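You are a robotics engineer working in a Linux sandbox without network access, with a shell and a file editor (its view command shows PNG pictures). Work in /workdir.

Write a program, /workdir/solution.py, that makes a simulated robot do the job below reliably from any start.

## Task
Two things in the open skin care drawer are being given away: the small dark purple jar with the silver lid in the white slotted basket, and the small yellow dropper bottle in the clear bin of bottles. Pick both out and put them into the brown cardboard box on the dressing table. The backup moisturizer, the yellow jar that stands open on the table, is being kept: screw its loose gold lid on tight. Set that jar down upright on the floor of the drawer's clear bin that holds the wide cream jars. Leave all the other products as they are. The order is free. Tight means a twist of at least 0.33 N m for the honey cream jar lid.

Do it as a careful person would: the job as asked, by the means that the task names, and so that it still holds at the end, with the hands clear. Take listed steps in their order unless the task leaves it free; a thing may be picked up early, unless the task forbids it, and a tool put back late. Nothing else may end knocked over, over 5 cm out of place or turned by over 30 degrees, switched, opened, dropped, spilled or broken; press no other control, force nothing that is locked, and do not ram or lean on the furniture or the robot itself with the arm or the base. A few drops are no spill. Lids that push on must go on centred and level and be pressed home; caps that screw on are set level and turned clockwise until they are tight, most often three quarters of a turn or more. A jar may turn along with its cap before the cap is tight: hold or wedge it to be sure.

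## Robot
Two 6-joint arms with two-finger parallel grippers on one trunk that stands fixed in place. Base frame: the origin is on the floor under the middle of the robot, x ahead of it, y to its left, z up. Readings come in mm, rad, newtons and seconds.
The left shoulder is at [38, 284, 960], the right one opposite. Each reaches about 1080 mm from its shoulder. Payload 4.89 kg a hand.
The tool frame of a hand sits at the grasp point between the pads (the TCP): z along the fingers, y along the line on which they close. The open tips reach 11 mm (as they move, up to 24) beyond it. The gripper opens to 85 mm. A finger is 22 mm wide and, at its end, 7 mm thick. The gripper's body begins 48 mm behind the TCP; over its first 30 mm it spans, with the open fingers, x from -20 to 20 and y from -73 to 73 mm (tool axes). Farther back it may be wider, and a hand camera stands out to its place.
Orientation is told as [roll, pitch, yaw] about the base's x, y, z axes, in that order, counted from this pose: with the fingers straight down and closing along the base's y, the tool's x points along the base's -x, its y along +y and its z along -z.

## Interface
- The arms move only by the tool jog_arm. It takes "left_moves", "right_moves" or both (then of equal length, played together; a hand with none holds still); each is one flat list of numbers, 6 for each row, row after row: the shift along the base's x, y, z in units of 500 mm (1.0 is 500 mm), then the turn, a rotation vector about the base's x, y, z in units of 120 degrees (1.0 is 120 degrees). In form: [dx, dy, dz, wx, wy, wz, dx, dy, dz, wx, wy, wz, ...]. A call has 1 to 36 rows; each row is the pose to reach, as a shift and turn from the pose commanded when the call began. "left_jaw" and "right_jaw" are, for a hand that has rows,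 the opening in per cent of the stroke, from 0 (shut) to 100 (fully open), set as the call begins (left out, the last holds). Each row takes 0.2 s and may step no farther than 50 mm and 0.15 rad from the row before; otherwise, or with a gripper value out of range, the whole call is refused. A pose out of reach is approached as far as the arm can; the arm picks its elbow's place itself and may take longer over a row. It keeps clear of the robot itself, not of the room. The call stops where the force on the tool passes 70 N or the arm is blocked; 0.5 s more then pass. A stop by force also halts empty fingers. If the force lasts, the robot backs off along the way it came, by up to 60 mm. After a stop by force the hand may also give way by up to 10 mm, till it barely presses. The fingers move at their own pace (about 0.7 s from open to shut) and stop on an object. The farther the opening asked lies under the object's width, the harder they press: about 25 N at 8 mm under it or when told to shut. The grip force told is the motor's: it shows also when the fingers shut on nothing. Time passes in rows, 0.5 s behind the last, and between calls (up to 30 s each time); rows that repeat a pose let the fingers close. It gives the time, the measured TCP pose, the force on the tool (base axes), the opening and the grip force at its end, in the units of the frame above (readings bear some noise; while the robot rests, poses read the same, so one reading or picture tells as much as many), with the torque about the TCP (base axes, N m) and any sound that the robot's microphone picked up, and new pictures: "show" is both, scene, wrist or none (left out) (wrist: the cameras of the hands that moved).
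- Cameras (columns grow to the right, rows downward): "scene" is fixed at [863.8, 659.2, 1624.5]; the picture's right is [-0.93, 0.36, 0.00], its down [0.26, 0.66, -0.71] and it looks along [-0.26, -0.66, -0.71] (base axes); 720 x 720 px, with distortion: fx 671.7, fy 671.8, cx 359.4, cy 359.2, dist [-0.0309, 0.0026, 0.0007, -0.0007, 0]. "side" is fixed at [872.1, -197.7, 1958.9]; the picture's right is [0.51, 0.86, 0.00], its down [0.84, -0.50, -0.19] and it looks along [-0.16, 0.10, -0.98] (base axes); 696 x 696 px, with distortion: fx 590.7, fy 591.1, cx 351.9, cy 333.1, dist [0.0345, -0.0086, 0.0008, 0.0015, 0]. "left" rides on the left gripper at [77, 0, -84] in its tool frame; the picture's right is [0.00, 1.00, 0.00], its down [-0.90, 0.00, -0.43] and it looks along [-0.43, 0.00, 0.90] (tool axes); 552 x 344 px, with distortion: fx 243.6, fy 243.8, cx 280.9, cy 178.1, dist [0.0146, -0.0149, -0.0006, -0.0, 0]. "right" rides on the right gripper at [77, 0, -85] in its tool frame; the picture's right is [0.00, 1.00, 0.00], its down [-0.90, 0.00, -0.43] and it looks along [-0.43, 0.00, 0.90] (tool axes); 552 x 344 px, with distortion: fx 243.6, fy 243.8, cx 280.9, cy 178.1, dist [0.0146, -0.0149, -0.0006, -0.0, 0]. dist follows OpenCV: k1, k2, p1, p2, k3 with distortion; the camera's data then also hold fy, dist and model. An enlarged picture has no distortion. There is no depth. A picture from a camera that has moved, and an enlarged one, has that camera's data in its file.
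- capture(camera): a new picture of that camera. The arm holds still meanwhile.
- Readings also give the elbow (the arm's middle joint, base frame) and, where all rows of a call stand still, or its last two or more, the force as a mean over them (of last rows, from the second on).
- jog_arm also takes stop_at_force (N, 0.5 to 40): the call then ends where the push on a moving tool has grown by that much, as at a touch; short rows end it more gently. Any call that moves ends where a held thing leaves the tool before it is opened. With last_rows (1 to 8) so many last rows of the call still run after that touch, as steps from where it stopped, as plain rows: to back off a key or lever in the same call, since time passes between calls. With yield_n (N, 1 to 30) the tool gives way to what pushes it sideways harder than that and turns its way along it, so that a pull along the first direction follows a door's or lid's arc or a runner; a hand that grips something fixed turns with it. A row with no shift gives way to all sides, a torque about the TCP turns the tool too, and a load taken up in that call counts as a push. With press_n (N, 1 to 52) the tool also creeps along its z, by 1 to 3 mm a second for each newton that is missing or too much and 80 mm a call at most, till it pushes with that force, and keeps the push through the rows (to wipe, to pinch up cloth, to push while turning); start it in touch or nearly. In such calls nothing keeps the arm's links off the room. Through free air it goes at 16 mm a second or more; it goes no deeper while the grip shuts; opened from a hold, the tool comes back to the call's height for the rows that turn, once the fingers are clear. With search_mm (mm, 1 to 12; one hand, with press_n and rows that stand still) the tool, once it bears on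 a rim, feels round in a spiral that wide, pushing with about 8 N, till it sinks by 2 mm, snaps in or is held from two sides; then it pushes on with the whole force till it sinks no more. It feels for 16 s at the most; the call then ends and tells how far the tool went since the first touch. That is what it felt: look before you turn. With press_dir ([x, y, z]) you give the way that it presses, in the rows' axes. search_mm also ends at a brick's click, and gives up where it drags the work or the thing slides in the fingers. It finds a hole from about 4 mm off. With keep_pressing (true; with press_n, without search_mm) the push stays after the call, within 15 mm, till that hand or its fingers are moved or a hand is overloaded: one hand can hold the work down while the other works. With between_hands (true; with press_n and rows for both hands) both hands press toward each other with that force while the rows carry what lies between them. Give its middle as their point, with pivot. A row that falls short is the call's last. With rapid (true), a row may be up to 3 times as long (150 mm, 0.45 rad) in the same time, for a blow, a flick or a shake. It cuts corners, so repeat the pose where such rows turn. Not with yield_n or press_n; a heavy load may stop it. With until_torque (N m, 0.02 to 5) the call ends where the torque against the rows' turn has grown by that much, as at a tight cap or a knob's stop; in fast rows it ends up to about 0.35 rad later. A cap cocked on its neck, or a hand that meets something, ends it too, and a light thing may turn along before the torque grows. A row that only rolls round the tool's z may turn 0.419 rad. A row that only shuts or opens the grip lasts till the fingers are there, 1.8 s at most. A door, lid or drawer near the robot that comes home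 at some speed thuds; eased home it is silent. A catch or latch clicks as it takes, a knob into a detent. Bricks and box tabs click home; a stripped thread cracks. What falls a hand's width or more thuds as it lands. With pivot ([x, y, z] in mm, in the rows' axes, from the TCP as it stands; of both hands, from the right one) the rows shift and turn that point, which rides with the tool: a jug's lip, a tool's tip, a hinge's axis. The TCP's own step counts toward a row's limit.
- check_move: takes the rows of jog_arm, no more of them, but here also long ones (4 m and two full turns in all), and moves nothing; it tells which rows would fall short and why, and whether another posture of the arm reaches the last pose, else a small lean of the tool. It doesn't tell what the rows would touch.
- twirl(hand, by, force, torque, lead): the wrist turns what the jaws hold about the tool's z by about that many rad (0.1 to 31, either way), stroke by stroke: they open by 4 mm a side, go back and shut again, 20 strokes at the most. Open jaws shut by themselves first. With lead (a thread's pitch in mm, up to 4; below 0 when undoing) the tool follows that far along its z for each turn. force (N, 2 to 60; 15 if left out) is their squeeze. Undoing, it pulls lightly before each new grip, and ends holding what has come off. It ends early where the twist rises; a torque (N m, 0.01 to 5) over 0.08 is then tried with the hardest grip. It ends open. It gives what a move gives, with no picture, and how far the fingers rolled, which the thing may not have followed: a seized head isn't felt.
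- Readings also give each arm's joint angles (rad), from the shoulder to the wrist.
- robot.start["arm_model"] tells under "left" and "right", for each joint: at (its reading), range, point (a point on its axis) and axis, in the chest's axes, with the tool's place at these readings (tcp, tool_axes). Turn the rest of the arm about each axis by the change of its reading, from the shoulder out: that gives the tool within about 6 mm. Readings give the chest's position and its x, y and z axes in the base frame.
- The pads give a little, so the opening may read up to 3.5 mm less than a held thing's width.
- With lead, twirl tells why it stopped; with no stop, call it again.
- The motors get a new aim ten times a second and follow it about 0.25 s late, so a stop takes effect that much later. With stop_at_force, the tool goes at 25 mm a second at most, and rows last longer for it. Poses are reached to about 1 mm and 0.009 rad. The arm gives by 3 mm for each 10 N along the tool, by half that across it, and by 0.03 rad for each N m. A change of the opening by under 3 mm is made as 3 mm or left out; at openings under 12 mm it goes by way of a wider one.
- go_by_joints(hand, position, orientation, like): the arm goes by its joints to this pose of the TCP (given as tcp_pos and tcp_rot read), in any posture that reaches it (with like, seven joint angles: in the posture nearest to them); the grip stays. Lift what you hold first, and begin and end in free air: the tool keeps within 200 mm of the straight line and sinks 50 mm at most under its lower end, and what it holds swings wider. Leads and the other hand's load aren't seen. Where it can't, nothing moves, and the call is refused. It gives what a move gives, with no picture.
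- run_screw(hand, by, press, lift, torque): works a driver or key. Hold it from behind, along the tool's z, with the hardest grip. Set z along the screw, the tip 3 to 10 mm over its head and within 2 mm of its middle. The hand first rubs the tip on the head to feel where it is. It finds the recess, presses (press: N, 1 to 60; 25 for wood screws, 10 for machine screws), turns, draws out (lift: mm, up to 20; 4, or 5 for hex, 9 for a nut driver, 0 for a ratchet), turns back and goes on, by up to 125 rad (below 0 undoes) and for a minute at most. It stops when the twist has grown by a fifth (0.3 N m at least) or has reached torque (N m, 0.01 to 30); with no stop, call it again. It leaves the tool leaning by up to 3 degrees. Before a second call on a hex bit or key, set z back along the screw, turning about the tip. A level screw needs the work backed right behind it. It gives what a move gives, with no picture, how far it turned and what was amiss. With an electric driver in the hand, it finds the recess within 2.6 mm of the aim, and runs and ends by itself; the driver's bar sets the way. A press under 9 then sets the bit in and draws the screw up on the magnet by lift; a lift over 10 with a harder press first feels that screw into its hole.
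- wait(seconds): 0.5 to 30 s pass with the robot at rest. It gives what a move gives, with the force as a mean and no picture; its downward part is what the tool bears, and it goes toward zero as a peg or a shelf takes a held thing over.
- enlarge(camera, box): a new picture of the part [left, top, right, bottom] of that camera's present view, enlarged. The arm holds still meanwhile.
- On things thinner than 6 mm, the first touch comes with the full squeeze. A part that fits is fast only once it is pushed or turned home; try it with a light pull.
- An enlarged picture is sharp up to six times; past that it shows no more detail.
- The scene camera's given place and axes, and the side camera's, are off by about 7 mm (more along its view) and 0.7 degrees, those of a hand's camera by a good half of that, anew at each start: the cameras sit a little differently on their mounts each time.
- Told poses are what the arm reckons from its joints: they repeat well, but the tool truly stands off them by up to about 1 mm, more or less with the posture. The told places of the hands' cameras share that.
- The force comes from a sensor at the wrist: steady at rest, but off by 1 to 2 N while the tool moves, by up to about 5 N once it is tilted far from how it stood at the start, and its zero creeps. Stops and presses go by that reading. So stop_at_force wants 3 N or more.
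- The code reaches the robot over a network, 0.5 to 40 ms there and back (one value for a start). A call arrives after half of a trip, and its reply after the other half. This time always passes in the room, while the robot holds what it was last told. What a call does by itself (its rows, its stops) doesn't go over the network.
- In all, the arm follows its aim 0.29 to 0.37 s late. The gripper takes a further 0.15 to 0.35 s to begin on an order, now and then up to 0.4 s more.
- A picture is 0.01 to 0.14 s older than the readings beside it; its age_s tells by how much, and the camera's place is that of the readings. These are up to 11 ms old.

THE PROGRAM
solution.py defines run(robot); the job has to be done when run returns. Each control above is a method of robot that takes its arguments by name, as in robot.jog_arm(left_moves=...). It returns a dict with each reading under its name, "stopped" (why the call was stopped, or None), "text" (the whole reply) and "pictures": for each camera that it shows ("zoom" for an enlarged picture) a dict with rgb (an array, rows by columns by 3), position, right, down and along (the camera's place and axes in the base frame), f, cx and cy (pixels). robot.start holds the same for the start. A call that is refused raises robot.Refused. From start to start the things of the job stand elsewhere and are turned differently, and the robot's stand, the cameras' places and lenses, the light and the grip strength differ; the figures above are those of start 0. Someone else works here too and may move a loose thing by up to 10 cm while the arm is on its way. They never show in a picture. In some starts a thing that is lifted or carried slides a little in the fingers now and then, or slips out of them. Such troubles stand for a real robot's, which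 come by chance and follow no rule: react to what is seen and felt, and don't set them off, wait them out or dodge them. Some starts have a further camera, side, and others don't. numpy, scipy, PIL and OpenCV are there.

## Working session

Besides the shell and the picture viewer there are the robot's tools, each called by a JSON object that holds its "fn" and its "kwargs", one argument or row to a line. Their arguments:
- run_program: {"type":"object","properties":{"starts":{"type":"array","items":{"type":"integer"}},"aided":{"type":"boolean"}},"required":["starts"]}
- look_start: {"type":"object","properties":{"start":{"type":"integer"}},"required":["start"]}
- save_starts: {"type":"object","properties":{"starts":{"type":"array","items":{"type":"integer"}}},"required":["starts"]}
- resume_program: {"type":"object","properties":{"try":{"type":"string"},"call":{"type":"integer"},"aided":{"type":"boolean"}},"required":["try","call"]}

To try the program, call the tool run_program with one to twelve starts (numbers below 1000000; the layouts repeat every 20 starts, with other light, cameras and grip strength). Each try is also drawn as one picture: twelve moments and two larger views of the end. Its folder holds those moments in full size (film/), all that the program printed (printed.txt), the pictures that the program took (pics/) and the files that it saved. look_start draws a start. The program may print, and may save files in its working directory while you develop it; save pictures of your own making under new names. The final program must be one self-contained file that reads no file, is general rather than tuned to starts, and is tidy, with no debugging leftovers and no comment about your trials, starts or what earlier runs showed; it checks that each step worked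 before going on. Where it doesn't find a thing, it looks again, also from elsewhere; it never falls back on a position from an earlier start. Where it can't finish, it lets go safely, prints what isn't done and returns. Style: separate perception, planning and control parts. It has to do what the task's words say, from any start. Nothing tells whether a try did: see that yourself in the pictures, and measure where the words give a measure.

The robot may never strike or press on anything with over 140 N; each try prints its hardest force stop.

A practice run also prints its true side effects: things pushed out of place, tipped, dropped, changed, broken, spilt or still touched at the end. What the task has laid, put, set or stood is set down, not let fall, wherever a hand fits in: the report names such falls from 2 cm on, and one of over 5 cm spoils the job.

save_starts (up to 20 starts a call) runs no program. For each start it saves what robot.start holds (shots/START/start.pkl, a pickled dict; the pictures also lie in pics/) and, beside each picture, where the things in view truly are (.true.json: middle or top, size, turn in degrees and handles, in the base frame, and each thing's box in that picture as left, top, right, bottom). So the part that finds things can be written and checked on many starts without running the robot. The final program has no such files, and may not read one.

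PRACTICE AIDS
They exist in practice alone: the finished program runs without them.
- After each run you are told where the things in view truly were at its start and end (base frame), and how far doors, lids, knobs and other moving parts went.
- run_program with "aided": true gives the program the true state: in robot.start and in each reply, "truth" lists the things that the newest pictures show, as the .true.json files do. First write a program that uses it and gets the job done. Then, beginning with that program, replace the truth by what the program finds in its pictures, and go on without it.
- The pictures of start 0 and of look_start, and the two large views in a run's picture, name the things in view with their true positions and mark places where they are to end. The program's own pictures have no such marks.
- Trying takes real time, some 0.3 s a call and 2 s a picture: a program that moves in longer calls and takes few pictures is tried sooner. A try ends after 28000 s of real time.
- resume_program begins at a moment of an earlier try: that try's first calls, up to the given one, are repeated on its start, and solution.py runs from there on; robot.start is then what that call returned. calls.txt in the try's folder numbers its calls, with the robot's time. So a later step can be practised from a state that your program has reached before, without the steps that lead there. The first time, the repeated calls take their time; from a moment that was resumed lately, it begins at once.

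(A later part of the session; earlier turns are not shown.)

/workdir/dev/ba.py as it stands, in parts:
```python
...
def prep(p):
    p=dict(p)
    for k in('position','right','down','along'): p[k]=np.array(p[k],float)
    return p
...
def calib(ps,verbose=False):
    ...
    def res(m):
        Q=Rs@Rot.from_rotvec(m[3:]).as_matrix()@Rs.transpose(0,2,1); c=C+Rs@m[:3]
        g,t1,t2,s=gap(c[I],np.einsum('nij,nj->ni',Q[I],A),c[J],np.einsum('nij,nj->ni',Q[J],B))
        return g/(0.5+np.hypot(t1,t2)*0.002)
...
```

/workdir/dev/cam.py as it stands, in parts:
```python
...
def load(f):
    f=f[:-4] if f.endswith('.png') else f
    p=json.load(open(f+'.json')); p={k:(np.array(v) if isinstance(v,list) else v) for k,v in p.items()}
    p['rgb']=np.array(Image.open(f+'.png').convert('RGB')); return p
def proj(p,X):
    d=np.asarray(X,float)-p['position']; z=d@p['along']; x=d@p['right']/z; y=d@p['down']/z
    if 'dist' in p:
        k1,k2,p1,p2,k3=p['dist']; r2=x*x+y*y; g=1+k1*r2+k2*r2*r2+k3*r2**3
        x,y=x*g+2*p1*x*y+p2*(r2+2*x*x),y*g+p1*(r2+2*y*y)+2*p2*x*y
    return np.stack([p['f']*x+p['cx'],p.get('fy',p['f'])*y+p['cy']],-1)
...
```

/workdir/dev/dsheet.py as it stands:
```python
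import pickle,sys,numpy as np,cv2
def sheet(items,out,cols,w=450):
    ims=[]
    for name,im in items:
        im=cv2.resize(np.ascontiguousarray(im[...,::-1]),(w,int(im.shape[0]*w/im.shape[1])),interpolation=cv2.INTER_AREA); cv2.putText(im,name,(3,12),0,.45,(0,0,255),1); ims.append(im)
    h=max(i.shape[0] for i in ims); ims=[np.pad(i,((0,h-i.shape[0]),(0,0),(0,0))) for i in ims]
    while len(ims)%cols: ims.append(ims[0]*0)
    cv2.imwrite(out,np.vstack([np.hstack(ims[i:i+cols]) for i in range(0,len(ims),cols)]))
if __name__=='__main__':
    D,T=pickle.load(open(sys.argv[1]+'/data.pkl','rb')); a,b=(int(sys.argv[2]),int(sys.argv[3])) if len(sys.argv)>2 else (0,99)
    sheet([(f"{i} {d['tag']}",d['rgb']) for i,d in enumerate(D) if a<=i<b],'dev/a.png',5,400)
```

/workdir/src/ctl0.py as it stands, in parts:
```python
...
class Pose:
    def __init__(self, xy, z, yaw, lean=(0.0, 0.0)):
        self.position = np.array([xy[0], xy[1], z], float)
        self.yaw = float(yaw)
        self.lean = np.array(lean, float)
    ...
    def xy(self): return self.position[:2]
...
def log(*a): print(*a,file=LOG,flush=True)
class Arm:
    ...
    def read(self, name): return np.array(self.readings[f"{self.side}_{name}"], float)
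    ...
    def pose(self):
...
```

View /workdir/dev/a.png

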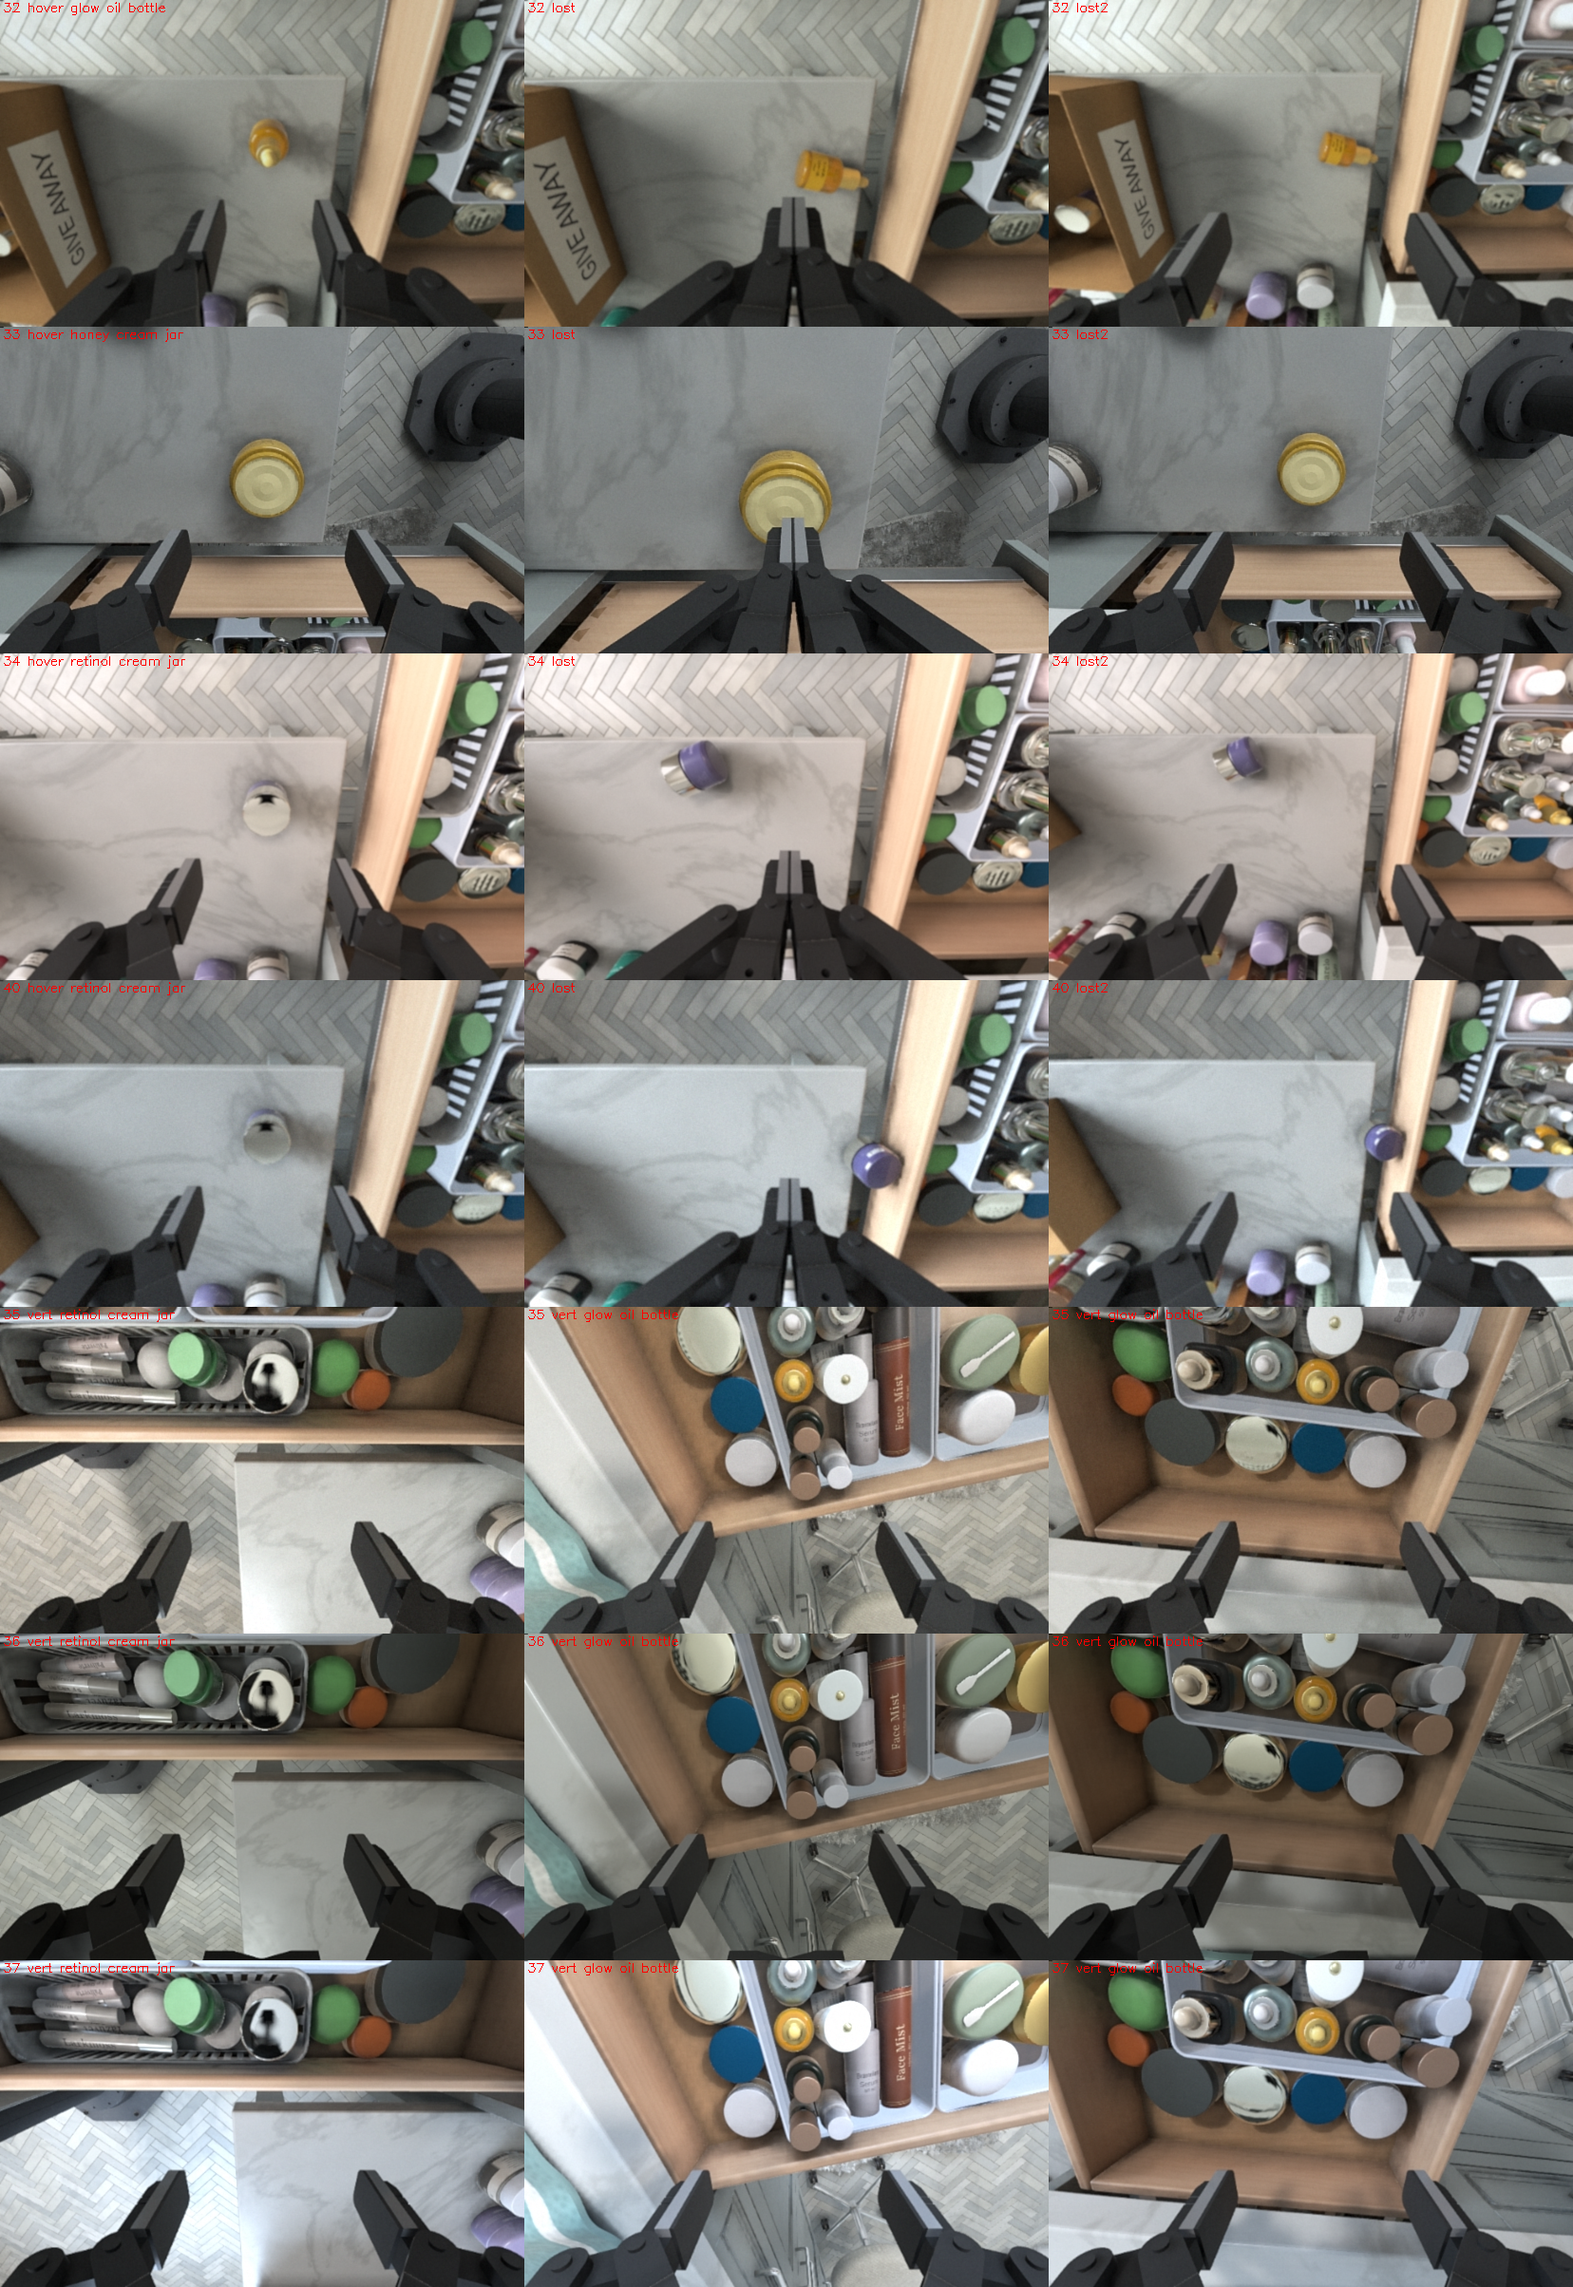

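```bash
cd /workdir; cat > dev/t6.py <<'EOF'
import sys; sys.path.insert(0,'dev')
from ba import *
import glob
J,L,P,Y,B='honey cream jar','honey cream jar lid','retinol cream jar','glow oil bottle','give-away box'
def lc(rgb):
    l=np.log(rgb.astype(np.float32)+8); return np.stack([l[...,0]-l[...,1],l[...,2]-l[...,1],l[...,1]],-1)
def wb(d):
    c=lc(d['rgb'][:200]).reshape(-1,3); ok=(d['rgb'][:200].reshape(-1,3).max(1)<245)&(c[:,2]>4); return np.median(c[ok,:2],0)
def at(d,X,w):
    uv=proj(d,X).astype(np.float32)[None]; c=cv2.remap(lc(d['rgb']),uv[...,0],uv[...,1],1)[0]; c[:,:2]-=w; return np.round(np.median(c,0),2).tolist()
def ring(c,r,z): a=np.linspace(0,6.28,30); return np.c_[c[0]+r*np.cos(a),c[1]+r*np.sin(a),np.full(30,z)]
for f in sorted(glob.glob('runs/01[12]_start*/data.pkl')):
    D,T=pickle.load(open(f,'rb')); D=[prep(d) for d in D]; by={}
    for d in D: by.setdefault(d['tag'],d)
    w=wb(by['Rb']); wl=wb(by['L0'])
    print(f[14:16],'wb',[np.round(wb(by[k]),2).tolist() for k in('Ra','Rb','Rd','L0','L2')])
    o=[]
    d=by['Ra']; t=d['truth']
    if J in t: o+=['cream',at(d,ring(t[J]['centre'],12,797),w),'jar',at(d,ring(t[J]['centre'],29.5,790),w)]
    if L in t: o+=['lid',at(d,ring(t[L]['centre'],18,772),w)]
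    d=by['Rb']; t=d['truth']; o+=['box',at(d,ring(t[B]['centre'],50,764),w)]
    print('   ',*o); o=[]
    d=by['L3']; t=d['truth']; c=np.array(T['cream bin'].get('top',T['cream bin'].get('centre')))[:2]
    o+=['floor',at(d,ring(c+[-20,20],12,734),wl),'wall',at(d,np.array([[c[0]+k,c[1]+123,812] for k in range(-50,150,10)]),wl)]
    if 'vert '+Y in by: o+=['bottle',at(by['vert '+Y],ring(c+[199,3],15,775),wl)]
    if 'held '+P in by:
        d=by['held '+P]; p,R=d['tcp']; o+=['purple',at(d,p+np.array([[20,k,38] for k in range(-6,7,2)])@R.T,wl)]
    print('   ',*o)
EOF
python3 dev/t6.py
```

```text
30 wb [[0.029999999329447746, -0.10000000149011612], [0.009999999776482582, -0.07999999821186066], [0.019999999552965164, -0.09000000357627869], [-0.009999999776482582, -0.09000000357627869], [0.0, -0.10000000149011612]]
    cream [-0.009999999776482582, -0.1899999976158142, 5.570000171661377] jar [0.07000000029802322, -0.25999999046325684, 5.289999961853027] lid [0.15000000596046448, -0.4300000071525574, 4.650000095367432] box [0.2800000011920929, -0.3499999940395355, 4.650000095367432]
    floor [0.18000000715255737, -0.15000000596046448, 4.769999980926514] wall [0.12999999523162842, -0.10000000149011612, 5.090000152587891] purple [0.05000000074505806, 0.23999999463558197, 4.090000152587891]
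31 wb [[0.009999999776482582, -0.009999999776482582], [0.0, 0.0], [0.009999999776482582, 0.0], [-0.05999999865889549, -0.009999999776482582], [-0.05999999865889549, -0.009999999776482582]]
    cream [0.029999999329447746, -0.2199999988079071, 5.5] jar [0.05000000074505806, -0.10999999940395355, 4.909999847412109] lid [0.10999999940395355, -0.4099999964237213, 5.170000076293945] box [0.2800000011920929, -0.3400000035762787, 4.730000019073486]
    floor [0.18000000715255737, -0.15000000596046448, 4.809999942779541] wall [0.11999999731779099, -0.09000000357627869, 5.389999866485596] purple [0.03999999910593033, 0.1599999964237213, 4.320000171661377]
32 wb [[-0.009999999776482582, -0.07000000029802322], [-0.009999999776482582, -0.05000000074505806], [-0.009999999776482582, -0.05999999865889549], [0.019999999552965164, -0.07999999821186066], [0.019999999552965164, -0.07999999821186066]]
    cream [0.05999999865889549, -0.27000001072883606, 5.28000020980835] jar [0.11999999731779099, -0.3400000035762787, 4.889999866485596] lid [0.14000000059604645, -0.41999998688697815, 4.760000228881836] box [0.30000001192092896, -0.36000001430511475, 4.329999923706055]
    floor [0.17000000178813934, -0.15000000596046448, 4.380000114440918] wall [0.07999999821186066, -0.05000000074505806, 4.71999979019165] bottle [0.25999999046325684, -0.5299999713897705, 4.539999961853027] purple [0.05999999865889549, 0.20000000298023224, 3.9200000762939453]
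33 wb [[-0.029999999329447746, -0.009999999776482582], [-0.029999999329447746, -0.009999999776482582], [-0.029999999329447746, 0.0], [0.009999999776482582, -0.03999999910593033], [0.009999999776482582, -0.03999999910593033]]
    cream [0.07000000029802322, -0.25999999046325684, 5.28000020980835] jar [0.14000000059604645, -0.3499999940395355, 4.739999771118164] lid [0.12999999523162842, -0.38999998569488525, 4.570000171661377] box [0.2800000011920929, -0.3199999928474426, 4.53000020980835]
    floor [0.17000000178813934, -0.15000000596046448, 4.420000076293945] wall [0.07000000029802322, -0.05000000074505806, 4.659999847412109]
34 wb [[0.05000000074505806, -0.03999999910593033], [0.03999999910593033, -0.03999999910593033], [0.05000000074505806, -0.029999999329447746], [0.029999999329447746, -0.05999999865889549], [0.029999999329447746, -0.07000000029802322]]
    cream [0.009999999776482582, -0.20000000298023224, 5.519999980926514] jar [0.14000000059604645, -0.30000001192092896, 5.150000095367432] lid [0.12999999523162842, -0.41999998688697815, 5.079999923706055] box [0.28999999165534973, -0.3499999940395355, 4.739999771118164]
    floor [0.18000000715255737, -0.1599999964237213, 4.940000057220459] wall [0.10000000149011612, -0.07999999821186066, 5.409999847412109] purple [0.05999999865889549, 0.23000000417232513, 4.079999923706055]
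35 wb [[-0.009999999776482582, -0.05000000074505806], [-0.009999999776482582, -0.05000000074505806], [-0.009999999776482582, -0.03999999910593033], [0.0, -0.05000000074505806], [0.009999999776482582, -0.05000000074505806]]
    cream [0.019999999552965164, -0.18000000715255737, 5.519999980926514] jar [0.11999999731779099, -0.25999999046325684, 5.070000171661377] lid [0.12999999523162842, -0.4099999964237213, 4.989999771118164] box [0.27000001072883606, -0.33000001311302185, 4.769999980926514]
    floor [0.1599999964237213, -0.14000000059604645, 5.03000020980835] wall [0.14000000059604645, -0.10000000149011612, 5.340000152587891] bottle [0.23999999463558197, -0.5799999833106995, 4.869999885559082] purple [0.009999999776482582, 0.18000000715255737, 4.150000095367432]
36 wb [[0.009999999776482582, -0.05000000074505806], [0.009999999776482582, -0.05000000074505806], [0.009999999776482582, -0.05000000074505806], [-0.009999999776482582, -0.05999999865889549], [-0.009999999776482582, -0.05999999865889549]]
    cream [0.05000000074505806, -0.23999999463558197, 5.429999828338623] jar [0.12999999523162842, -0.25999999046325684, 4.849999904632568] lid [0.15000000596046448, -0.4099999964237213, 5.050000190734863] box [0.27000001072883606, -0.3199999928474426, 4.670000076293945]
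    floor [0.1599999964237213, -0.12999999523162842, 4.829999923706055] wall [0.05999999865889549, -0.029999999329447746, 4.829999923706055] bottle [0.25, -0.5400000214576721, 4.639999866485596] purple [0.029999999329447746, 0.11999999731779099, 3.9700000286102295]
37 wb [[-0.05999999865889549, 0.009999999776482582], [-0.10000000149011612, 0.05000000074505806], [-0.07999999821186066, 0.03999999910593033], [-0.029999999329447746, 0.019999999552965164], [-0.029999999329447746, 0.019999999552965164]]
    cream [0.05000000074505806, -0.2199999988079071, 5.539999961853027] jar [0.10999999940395355, -0.2199999988079071, 4.980000019073486] lid [0.15000000596046448, -0.4099999964237213, 5.03000020980835] box [0.3100000023841858, -0.36000001430511475, 4.789999961853027]
    floor [0.18000000715255737, -0.1599999964237213, 5.039999961853027] wall [0.1599999964237213, -0.12999999523162842, 5.239999771118164] bottle [0.30000001192092896, -0.7599999904632568, 5.039999961853027] purple [0.019999999552965164, 0.20999999344348907, 4.159999847412109]
38 wb [[0.029999999329447746, -0.09000000357627869], [0.019999999552965164, -0.09000000357627869], [0.019999999552965164, -0.07000000029802322], [0.03999999910593033, -0.10999999940395355], [0.03999999910593033, -0.10999999940395355]]
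    cream [-0.019999999552965164, -0.03999999910593033, 5.570000171661377] jar [0.12999999523162842, -0.3700000047683716, 5.150000095367432] lid [0.11999999731779099, -0.41999998688697815, 5.380000114440918] box [0.27000001072883606, -0.3100000023841858, 4.940000057220459]
    floor [0.15000000596046448, -0.11999999731779099, 4.880000114440918] wall [0.15000000596046448, -0.12999999523162842, 5.210000038146973] bottle [0.3100000023841858, -0.75, 4.949999809265137] purple [0.029999999329447746, 0.2199999988079071, 4.139999866485596]
39 wb [[0.009999999776482582, -0.07000000029802322], [0.009999999776482582, -0.07000000029802322], [0.0, -0.07000000029802322], [0.019999999552965164, -0.07000000029802322], [0.019999999552965164, -0.07999999821186066]]
    cream [0.05000000074505806, -0.23999999463558197, 5.360000133514404] jar [0.15000000596046448, -0.33000001311302185, 4.75] lid [0.12999999523162842, -0.4099999964237213, 4.789999961853027] box [0.2800000011920929, -0.3199999928474426, 4.53000020980835]
    floor [0.1599999964237213, -0.14000000059604645, 4.489999771118164] wall [0.15000000596046448, -0.11999999731779099, 5.130000114440918] bottle [0.28999999165534973, -0.800000011920929, 4.699999809265137] purple [0.05999999865889549, 0.20999999344348907, 4.050000190734863]
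40 wb [[-0.019999999552965164, -0.019999999552965164], [-0.019999999552965164, -0.009999999776482582], [-0.019999999552965164, -0.009999999776482582], [-0.009999999776482582, -0.009999999776482582], [-0.009999999776482582, -0.009999999776482582]]
    cream [0.029999999329447746, -0.20000000298023224, 5.559999942779541] jar [0.07000000029802322, -0.23000000417232513, 5.239999771118164] lid [0.11999999731779099, -0.3799999952316284, 4.869999885559082] box [0.28999999165534973, -0.3499999940395355, 4.559999942779541]
    floor [0.18000000715255737, -0.15000000596046448, 4.909999847412109] wall [0.12999999523162842, -0.10000000149011612, 5.179999828338623] purple [0.029999999329447746, 0.2199999988079071, 4.340000152587891]
41 wb [[0.03999999910593033, -0.10000000149011612], [0.03999999910593033, -0.10000000149011612], [0.03999999910593033, -0.10000000149011612], [0.0, -0.09000000357627869], [0.0, -0.10000000149011612]]
    cream [0.05000000074505806, -0.23999999463558197, 5.369999885559082] jar [0.15000000596046448, -0.41999998688697815, 5.03000020980835] lid [0.14000000059604645, -0.4099999964237213, 4.400000095367432] box [0.30000001192092896, -0.3499999940395355, 4.46999979019165]
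    floor [0.18000000715255737, -0.1599999964237213, 4.510000228881836] wall [0.11999999731779099, -0.10000000149011612, 4.880000114440918] bottle [0.3499999940395355, -0.8899999856948853, 4.840000152587891] purple [0.05999999865889549, 0.23000000417232513, 4.050000190734863]
```

```bash
cd /workdir; cat > src/a_head.py <<'EOF'
"""Clears two products out of a skin care drawer into the give-away box, closes the open
jar on the table and stores it in the drawer's cream bin.

The parts, in order: geometry, perception, planning, control and the job itself.
Lengths are in mm and angles in rad, in the robot's base frame.
"""
from dataclasses import dataclass, replace

import cv2
import numpy as np
from scipy import fft, ndimage, optimize
from scipy.spatial.transform import Rotation

# ======================================================================================
# Geometry: the furniture, the products and the hand
# ======================================================================================

TABLE_TOP = 760.0
COUNTER_TOP = 900.0
DRAWER_FLOOR = 733.0
DRAWER_WALL_TOP = 812.0
DRAWER_FRONT_TOP = 868.0
DRAWER_INNER_WIDTH = 301.0
DRAWER_WALL = 13.0
BIN_RIM = 783.0
BIN_SIZE = (148.0, 223.0)
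BOX_FLOOR = 764.0
BOX_RIM = 850.0
BOX_SIZE = (240.0, 180.0)

FULL_OPENING = 85.0
CAMERA_BEHIND, CAMERA_ABOVE = 77.0, 84.0
FINGERS_DOWN = np.diag([-1.0, 1.0, -1.0])


class Trouble(Exception):
    """A step did not work."""


def heading(angle):
    return np.array([np.cos(angle), np.sin(angle)])


def bearing(vector):
    return float(np.arctan2(vector[1], vector[0]))


def distance(a, b):
    return float(np.linalg.norm(np.subtract(a, b)))


def lean_towards(direction, angle):
    """The turn that swings downward fingers by `angle` towards the bearing `direction`."""
    return angle * heading(direction - np.pi / 2)


class Pose:
    """A pose of the TCP: a turn about the vertical, not wrapped, and then a lean."""

    def __init__(self, xy, z, yaw, lean=(0.0, 0.0)):
        self.xy = np.array(xy[:2], float)
        self.z, self.yaw = float(z), float(yaw)
        self.lean = np.array(lean, float)

    @property
    def position(self):
        return np.append(self.xy, self.z)

    @property
    def rotation(self):
        turn = Rotation.from_rotvec([*self.lean, 0.0]) * Rotation.from_rotvec([0, 0, self.yaw])
        return turn.as_matrix() @ FINGERS_DOWN

    def but(self, **changes):
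        return Pose(**{**vars(self), **changes})

    def raised(self, height):
        return self.but(z=self.z + height)

    def towards(self, other, share):
        return Pose(**{k: v + share * (vars(other)[k] - v) for k, v in vars(self).items()})

    def place(self, tool_points):
        return self.position + tool_points @ self.rotation.T


@dataclass(frozen=True)
class Rectangle:
    """A level rectangle; the first of its two sizes lies along the bearing `yaw`."""
    centre: np.ndarray
    size: tuple
    yaw: float

    def depth(self, xy):
        """How far points lie inside; below zero outside."""
        offset = np.asarray(xy) - self.centre
        return np.minimum(self.size[0] / 2 - np.abs(offset @ heading(self.yaw)),
                          self.size[1] / 2 - np.abs(offset @ heading(self.yaw + np.pi / 2)))


def tip_reach(opening):
    """How far the finger tips, which swing on a linkage, reach beyond the TCP."""
    return 11 + 52 * (np.sqrt(1 - ((opening / 2 - 4.6) / 57.15) ** 2) - 0.746)


def hand_blocks(opening):
    """The hand as convex blocks, each given by its corners in the tool frame."""
    tip, pad = tip_reach(opening), opening / 2
    finger = [[(11, pad, pad + 7, tip), (11, pad, pad + 14, tip - 7),
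               (11, pad, pad + 14, tip - 38)],
              [(14, pad, pad + 14, tip - 41), (17, pad, pad + 34, tip - 53),
               (20, 0, max(pad + 32, 62), -50)]]
    blocks = [[(sx * x, sy * y, z) for x, inner, outer, z in block
               for y in (inner, outer) for sx in (-1, 1)] for block in finger for sy in (-1, 1)]
    blocks.append([(x, y, -50) for x in (-20, 20) for y in (-20, 20)])
    return [np.array(block, float) for block in blocks]
EOF
cat > src/b_see.py <<'EOF'


# ======================================================================================
# Perception: pictures, the cameras' calibration, and the search for outlines
# ======================================================================================

class Patch:
    """A level grid of points."""

    def __init__(self, centre, half, step):
        half = np.broadcast_to(half, 2)
        counts = np.ceil(half / step).astype(int)
        axes = [c + step * np.arange(-n, n + 1) for c, n in zip(centre, counts)]
        self.xy = np.stack(np.meshgrid(*axes, indexing="ij"), axis=-1)
        self.centre, self.step, self.shape = np.array(centre, float), step, self.xy.shape[:2]

    def at(self, height):
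        return np.dstack([self.xy, np.full(self.shape, height)])

    def cells(self, xy):
        index = np.rint((xy - self.xy[0, 0]) / self.step).astype(int)
        index = np.clip(index, 0, np.array(self.shape) - 1)
        return index[..., 0], index[..., 1]

    def within(self, xy, radius):
        return np.linalg.norm(self.xy - xy, axis=-1) <= radius


class Eye:
    """What has been learnt about one hand's camera: its seat and its colour cast."""

    def __init__(self):
        self.shift, self.turn, self.cast = np.zeros(3), np.zeros(3), np.zeros(3, np.float32)

    def calibrate(self, views):
        """Takes the grey of the room as white, and seats the camera so that rays meet."""
        greys = np.concatenate([v.levels[v.clear & (v.rgb.max(axis=2) < 245)] for v in views])
        self.cast = np.median(greys - greys[:, 1:2], axis=0)
        first, second, rays_a, rays_b = matched_rays(views)
        if len(first) < 60:
            raise Trouble("the pictures have too little in common to calibrate the camera")
        tools = np.array([v.tool for v in views])
        origins = np.array([v.told_origin for v in views])

        def misfit(seat):
            turns = tools @ Rotation.from_rotvec(seat[3:]).as_matrix() @ tools.transpose(0, 2, 1)
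            places = origins + tools @ seat[:3]
            gap, range_a, range_b = ray_gaps(
                places[first], np.einsum("nij,nj->ni", turns[first], rays_a),
                places[second], np.einsum("nij,nj->ni", turns[second], rays_b))
            return np.r_[gap / (0.5 + 0.002 * np.hypot(range_a, range_b)), seat / spread]

        spread, seat = np.repeat([3.0, 0.006], 3), np.zeros(6)
        for tolerance in (5.0, 2.0, 1.0):
            seat = optimize.least_squares(misfit, seat, loss="cauchy", f_scale=tolerance,
                                          x_scale=spread).x
        self.shift, self.turn = seat[:3], seat[3:]

    def level(self, seen_height, true_height):
        """Settles the camera's seat along the fingers from something of known height."""
        self.shift[2] += seen_height - true_height


class View:
    """One picture of a hand's camera."""

    def __init__(self, picture, eye, pose, opening):
        self.eye, self.tool, self.rgb = eye, pose.rotation, np.asarray(picture["rgb"], np.uint8)
        self.told_origin = np.array(picture["position"], float)
        self.told_axes = np.array([picture[k] for k in ("right", "down", "along")], float)
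        self.focal = np.array([picture["f"], picture.get("fy", picture["f"])])
        self.middle = np.array([picture["cx"], picture["cy"]])
        self.distortion = np.array(picture.get("dist", np.zeros(5)), float)
        self.levels = np.log(self.rgb.astype(np.float32) + 8)
        hand = np.zeros(self.rgb.shape[:2], np.uint8)
        for block in hand_blocks(opening):
            corners = self.project(pose.place(block)).astype(np.int32)
            cv2.fillConvexPoly(hand, cv2.convexHull(corners), 1)
        self.clear = cv2.dilate(hand, np.ones((21, 21), np.uint8)) == 0

    @property
    def origin(self):
        return self.told_origin + self.tool @ self.eye.shift

    @property
    def axes(self):
        turn = self.tool @ Rotation.from_rotvec(self.eye.turn).as_matrix() @ self.tool.T
        return self.told_axes @ turn.T

    def project(self, points):
        local = (points - self.origin) @ self.axes.T
        depth = np.maximum(local[..., 2], 1.0)
        x, y = local[..., 0] / depth, local[..., 1] / depth
        k1, k2, p1, p2, k3 = self.distortion
        r2 = np.minimum(x * x + y * y, 2.2)
        gain = 1 + r2 * (k1 + r2 * (k2 + r2 * k3))
        bent = np.stack([x * gain + 2 * p1 * x * y + p2 * (r2 + 2 * x * x),
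                         y * gain + 2 * p2 * x * y + p1 * (r2 + 2 * y * y)], axis=-1)
        return (bent * self.focal + self.middle).astype(np.float32)

    def told_rays(self, pixels):
        matrix = np.vstack([np.c_[np.diag(self.focal), self.middle], [0, 0, 1]])
        flat = cv2.undistortPoints(np.float64(pixels)[:, None], matrix, self.distortion)[:, 0]
        rays = np.c_[flat, np.ones(len(flat))] @ self.told_axes
        return rays / np.linalg.norm(rays, axis=1, keepdims=True)

    def sample(self, points):
        """White-balanced log colours at a grid of points, and which of them are in view."""
        pixels = self.project(points)
        levels = cv2.remap(self.levels, pixels, None, cv2.INTER_LINEAR,
                           borderMode=cv2.BORDER_REPLICATE)
        seen = cv2.remap(self.clear.astype(np.uint8), pixels, None, cv2.INTER_NEAREST)
        return levels - self.eye.cast, seen > 0


def ray_gaps(origin_a, rays_a, origin_b, rays_b):
    """How far pairs of rays miss each other, and how far along each they come closest."""
    base, normal = origin_b - origin_a, np.cross(rays_a, rays_b)
    square = np.sum(normal ** 2, axis=-1) + 1e-12
    return (np.sum(base * normal, axis=-1) / np.sqrt(square),
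            np.sum(np.cross(base, rays_b) * normal, axis=-1) / square,
            np.sum(np.cross(base, rays_a) * normal, axis=-1) / square)


def matched_rays(views):
    """Pairs of rays from two views that show the same detail, with the views' numbers."""
    sift = cv2.SIFT_create(contrastThreshold=0.01, enable_precise_upscale=True)
    features, pairs = [], []
    for view in views:
        grey = cv2.cvtColor(view.rgb, cv2.COLOR_RGB2GRAY)
        points, descriptors = sift.detectAndCompute(grey, view.clear.astype(np.uint8))
        features.append((view.told_rays([p.pt for p in points]), descriptors))
    for a in range(len(views)):
        for b in range(a):
            found = cv2.BFMatcher().knnMatch(features[a][1], features[b][1], k=2)
            found = [best for best, rival in found if best.distance < 0.8 * rival.distance]
            rays_a = features[a][0][[m.queryIdx for m in found]]
            rays_b = features[b][0][[m.trainIdx for m in found]]
            gap, range_a, range_b = ray_gaps(views[a].told_origin, rays_a,
                                             views[b].told_origin, rays_b)
            height = views[a].told_origin[2] + range_a * rays_a[:, 2]
            good = ((np.abs(gap) < 12 + 0.02 * range_a) & (np.minimum(range_a, range_b) > 130)
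                    & (height > -150) & (height < COUNTER_TOP + 20)
                    & (np.sum(rays_a * rays_b, axis=1) < np.cos(0.03)))
            pairs.append((np.full(good.sum(), a), np.full(good.sum(), b),
                          rays_a[good], rays_b[good]))
    return [np.concatenate(column) for column in zip(*pairs)]


def hue_and_chroma(levels):
    """Hue in degrees (0 lemon, 45 brown, 90 magenta red, 180 blue) and its strength."""
    red, blue = levels[..., 0] - levels[..., 1], levels[..., 2] - levels[..., 1]
    return np.degrees(np.arctan2(red, -blue)), np.hypot(red, blue)


def colour(hues, chromas):
    def test(levels):
        hue, chroma = hue_and_chroma(levels)
        return ((hue >= hues[0]) & (hue <= hues[1])
                & (chroma >= chromas[0]) & (chroma <= chromas[1]))
    return test


GREY = colour((-180, 180), (0.0, 0.12))
YELLOW = colour((-15, 31), (0.12, 9.0))
AMBER = colour((5, 33), (0.42, 9.0))
CARDBOARD = colour((32, 50), (0.28, 0.8))
WOOD = colour((38, 66), (0.12, 0.36))
PURPLE = colour((135, 180), (0.11, 9.0))


def coverage(views, patch, height, test):
    """For each point of a level patch, the share of views in which it has a colour."""
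    hits, count = np.zeros(patch.shape), np.zeros(patch.shape)
    for view in views:
        levels, seen = view.sample(patch.at(height))
        hits += seen & test(cv2.GaussianBlur(levels, (0, 0), 0.8))
        count += seen
    return hits / np.maximum(count, 1), count > 0


def edge_field(views, patch, height):
    """The edges at one height on which the views agree, as squared complex normals."""
    total, count = np.zeros(patch.shape, np.complex64), np.zeros(patch.shape, np.float32)
    points = patch.at(height)
    for view in views:
        levels, seen = view.sample(points)
        seen = cv2.erode(seen.astype(np.uint8), np.ones((5, 5), np.uint8))
        levels = cv2.GaussianBlur(levels, (0, 0), 0.7)
        slope = cv2.Sobel(levels, cv2.CV_32F, 0, 1) + 1j * cv2.Sobel(levels, cv2.CV_32F, 1, 0)
        edges = (slope * slope).sum(axis=2) / 192
        strength = np.abs(edges)
        around = cv2.GaussianBlur(strength, (0, 0), max(2.5, 2.0 / patch.step))
        total += seen * edges / (strength + 0.7 * around + 1e-4 * min(patch.step, 1.0))
        count += seen
    return total / np.maximum(count + 0.25, 1.25) * 1.25


def circle(radius):
    """An outline: its points and their normals, as complex numbers."""
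    normals = np.exp(2j * np.pi * np.arange(240) / 240)
    return radius * normals, normals


def stroke(start, end):
    points = np.linspace(start, end, int(2 * abs(end - start)) + 2)
    return points, np.full(len(points), 1j * (end - start) / abs(end - start))


def joined(outlines, yaw=0.0):
    return tuple(np.concatenate(column) * np.exp(1j * yaw) for column in zip(*outlines))


def frame(size, yaw, corner=0.0):
    """The straight sides of a rectangle with rounded corners."""
    x, y = size[0] / 2, size[1] / 2
    return joined([stroke(s * x - 1j * (y - corner), s * x + 1j * (y - corner)) for s in (-1, 1)]
                  + [stroke(corner - x + 1j * s * y, x - corner + 1j * s * y) for s in (-1, 1)],
                  yaw)


def outline_scores(views, patch, heights, outlines):
    """How well each outline, centred on each point of the patch at each height, lies on edges."""
    extent = np.max([[np.abs(p.real).max(), np.abs(p.imag).max()] for p, _ in outlines], axis=0)
    border = np.ceil(extent / patch.step).astype(int) + 3
    wide = Patch(patch.centre, (np.array(patch.shape) // 2 + border - 0.5) * patch.step,
                 patch.step)
    shape = [fft.next_fast_len(n) for n in wide.shape]
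    kernels = []
    for points, normals in outlines:
        kernel, cells = np.zeros(shape, np.complex64), points / patch.step
        rows, columns = np.floor(cells.real).astype(int), np.floor(cells.imag).astype(int)
        for i, j in np.ndindex(2, 2):
            share = (1 - abs(rows + i - cells.real)) * (1 - abs(columns + j - cells.imag))
            np.add.at(kernel, (rows + i, columns + j), share * normals ** 2 / len(points))
        kernels.append(np.conj(fft.fft2(kernel)))
    inner = tuple(slice(b, b + n) for b, n in zip(border, patch.shape))
    scores = np.empty((len(heights), len(outlines), *patch.shape), np.float32)
    for h, height in enumerate(heights):
        spectrum = fft.fft2(edge_field(views, wide, height), shape)
        for k, kernel in enumerate(kernels):
            scores[h, k] = fft.ifft2(spectrum * kernel).real[inner]
    return scores


def peak(scores):
    return np.unravel_index(np.argmax(scores), scores.shape)
EOF
cat > dev/off.py <<'EOF'
import pickle,glob,sys,time,numpy as np
np.set_printoptions(suppress=True,precision=2,linewidth=200,legacy='1.25')
for _f in sorted(glob.glob('/workdir/src/[a-d]_*.py')): exec(compile(open(_f).read(),_f,'exec'))
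sys.path.insert(0,'/workdir/dev')
from dsheet import sheet
J,L,P,Y,B='honey cream jar','honey cream jar lid','retinol cream jar','glow oil bottle','give-away box'
class TP:
    def __init__(s,t): s.position,s.rotation=t
    def place(s,p): return s.position+p@s.rotation.T
def load(f):
    D,T=pickle.load(open(f,'rb')); eyes={'left':Eye(),'right':Eye()}; V=[]
    for d in D:
        v=View(d,eyes[d['side']],TP(d['tcp']),d['width']); v.tag,v.truth,v.side=d['tag'],d['truth'],d['side']; V.append(v)
    R=[v for v in V if v.tag in('Ra','Rb','Rc','Rd')]; Lv=[v for v in V if v.tag in('L0','L1','L2','L3','L4')]
    eyes['left'].calibrate(Lv); eyes['right'].calibrate(R)
    T0={}
    for v in V[:9][::-1]: T0.update(v.truth)
    o=np.array(T0['cream bin'].get('top',T0['cream bin'].get('centre'))[:2])
    return V,R,Lv,T0,o
RUNS=sorted(glob.glob('/workdir/runs/012_start*/data.pkl'))
EOF
cat > dev/t7.py <<'EOF'
exec(open('dev/off.py').read())
acc={}; it=[]
rs=np.arange(4,34,.5)
for f in RUNS:
    V,R,Lv,T,o=load(f); print(f[-11:-9],R[0].eye.shift,Lv[0].eye.shift)
    if not it:
        for v in V[::4]: it.append((v.tag,np.where(v.clear[...,None],v.rgb,v.rgb//2+[100,0,0]).astype(np.uint8)))
    def scan(key,views,c,zs):
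        S=outline_scores(views,Patch(c,1,1.0),zs,[circle(r) for r in rs]); acc.setdefault(key,[]).append((S[:,:,1,1],zs))
    tag=lambda *t:[v for v in V if v.tag in t]
    scan('jar',R+tag('hover '+J)[:1],T[J]['centre'][:2],np.arange(756,812,1.))
    scan('lid',R+tag('hover '+L),T[L]['centre'][:2],np.arange(756,812,1.))
    scan('P',Lv+tag('vert '+P,'hover '+P)[:3],o+[139,-156],np.arange(756,812,1.))
    scan('Y',Lv+tag('vert '+Y,'hover '+Y)[:3],o+[199,3],np.arange(756,812,1.))
sheet(it,'dev/a.png',4,450)
ims=[]
for k,a in acc.items():
    S=np.mean([x[0] for x in a],0); zs=a[0][1]
    pk=np.argwhere((S==ndimage.maximum_filter(S,5))&(S>.12)); print(k,[(rs[j],zs[i],round(float(S[i,j]),2)) for i,j in pk])
    print('   each',[(rs[peak(x[0])[1]],zs[peak(x[0])[0]]) for x in a])
    ims.append(cv2.resize(np.clip(S[::-1]*400,0,255).astype(np.uint8),None,fx=6,fy=6,interpolation=0))
cv2.imwrite('dev/b.png',np.hstack(ims))
EOF
time python3 dev/t7.py
```

```text
32 [-3.   -0.97  0.  ] [-2.96 -1.14  0.02]
33 [-3.27 -1.46  0.08] [0.37 2.62 0.01]
34 [3.34 1.22 0.16] [ 0.78  1.42 -0.05]
35 [ 3.85 -0.44  0.38] [ 1.75 -1.93  0.16]
36 [1.69 1.49 0.15] [-2.99  0.05  0.01]
37 [-4.93  0.55  0.06] [-1.   -2.65 -0.09]
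38 [-1.95  1.22  0.02] [-4.46 -2.75  0.05]
39 [ 0.5   0.06 -0.02] [ 1.09 -0.07  0.03]
40 [ 4.98 -0.04  0.16] [-2.15 -1.37 -0.09]
41 [-1.13 -4.    0.15] [ 2.12  2.65 -0.02]
jar [(31.5, 762.0, 0.42), (30.5, 787.0, 0.58), (5.0, 794.0, 0.16), (12.0, 794.0, 0.34), (25.0, 795.0, 0.69), (5.0, 799.0, 0.15), (18.0, 799.0, 0.26), (14.0, 803.0, 0.22), (18.0, 805.0, 0.25)]
   each [(25.5, 804.0), (25.0, 799.0), (25.0, 794.0), (25.5, 787.0), (25.0, 793.0), (25.0, 796.0), (25.0, 794.0), (25.0, 793.0), (25.0, 795.0), (25.0, 796.0)]
lid [(31.0, 766.0, 0.61)]
   each [(31.5, 776.0), (30.0, 773.0), (30.5, 765.0), (30.5, 760.0), (31.0, 765.0), (31.0, 769.0), (31.0, 769.0), (30.5, 764.0), (31.0, 766.0), (30.0, 770.0)]
P [(16.0, 756.0, 0.15), (15.0, 768.0, 0.17), (33.5, 779.0, 0.25), (28.5, 796.0, 0.22), (21.0, 801.0, 0.52), (26.0, 811.0, 0.22)]
   each [(20.5, 805.0), (21.0, 796.0), (20.5, 800.0), (20.5, 801.0), (20.0, 799.0), (20.5, 805.0), (20.5, 811.0), (21.0, 802.0), (20.5, 807.0), (21.0, 800.0)]
Y [(19.5, 757.0, 0.33), (6.0, 758.0, 0.13), (11.0, 771.0, 0.19), (5.5, 782.0, 0.2), (10.5, 790.0, 0.28), (5.5, 799.0, 0.25), (14.5, 810.0, 0.13)]
   each [(19.0, 766.0), (6.5, 774.0), (5.0, 800.0), (4.5, 801.0), (4.0, 799.0), (4.5, 805.0), (19.0, 771.0), (5.0, 804.0), (20.0, 758.0), (20.0, 756.0)]
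real	0m25.138s
user	0m29.541s
sys	0m0.531s
```

View /workdir/dev/a.png

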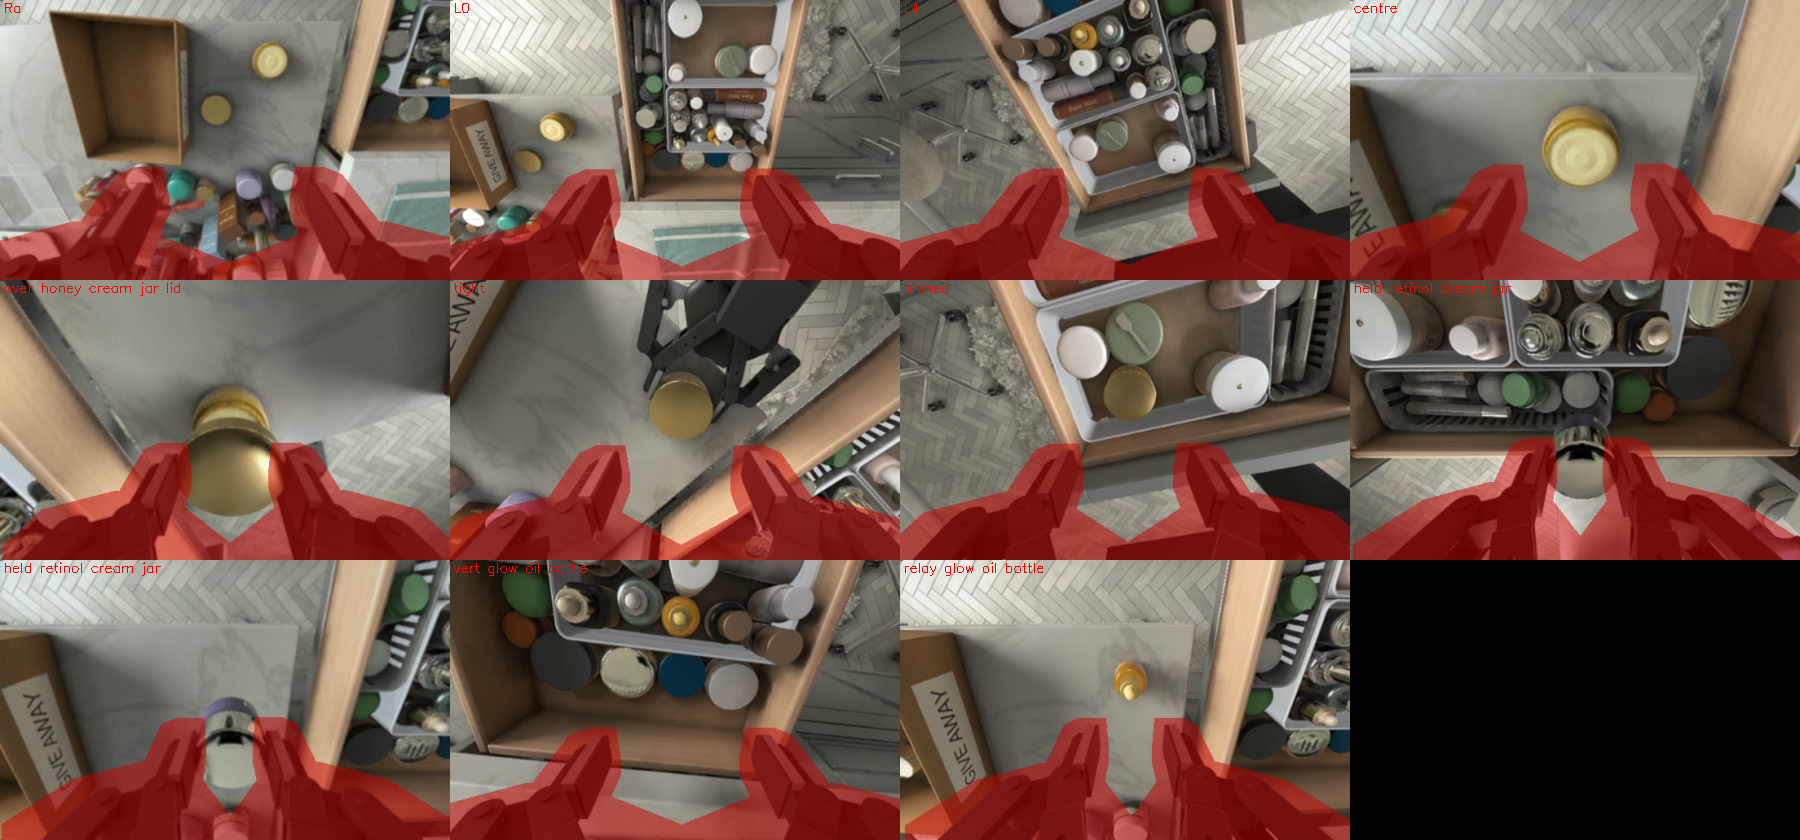

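View /workdir/dev/b.png

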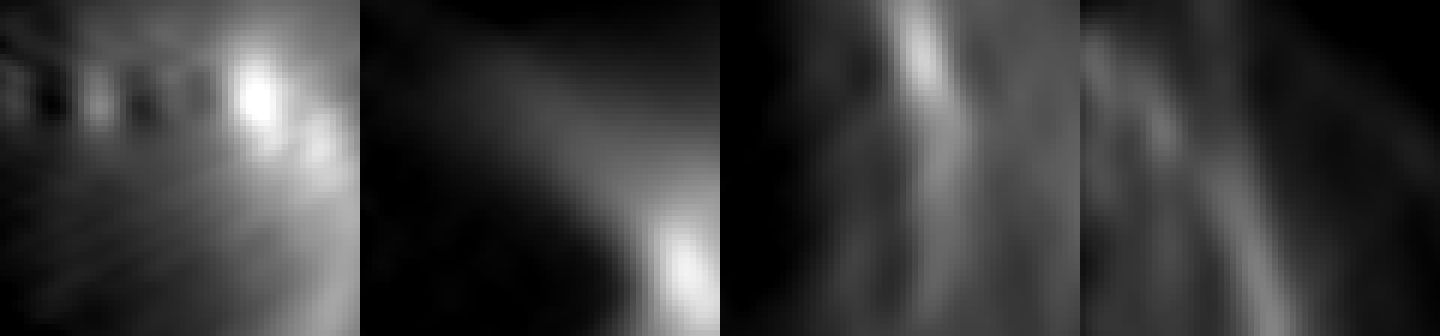

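```bash
cd /workdir; cat > dev/t8.py <<'EOF'
exec(open('dev/off.py').read())
it=[]
def show(F): return np.dstack([np.clip(np.abs(F)*330,0,255).astype(np.uint8)]*3)
for f in RUNS[:6]:
    V,R,Lv,T,o=load(f)
    p=Patch((830,-250),(250,480),2.0)
    it.append(('E760',show(edge_field(R,p,760))))
    bare=np.zeros(p.shape); G=[]
    for v in R:
        l,seen=v.sample(p.at(760)); l=cv2.GaussianBlur(l,(0,0),.8)
        g=np.sqrt((cv2.Sobel(l,5,0,1)**2+cv2.Sobel(l,5,1,0)**2).mean(2))/8/p.step
        g=np.maximum(g,hue_and_chroma(l)[1]*.1)
        g=ndimage.maximum_filter(g,7); g[~seen]=1; G.append(g)
    it.append(('ming',np.dstack([np.clip(np.min(G,0)*8000,0,255).astype(np.uint8)]*3)))
    l,seen=R[0].sample(p.at(760)); it.append(('Ra',np.clip(np.exp(l)-8,0,255).astype(np.uint8)))
sheet(it,'dev/a.png',3,560)
EOF
time python3 dev/t8.py
```

```text
real	0m6.245s
user	0m8.902s
sys	0m0.404s
```

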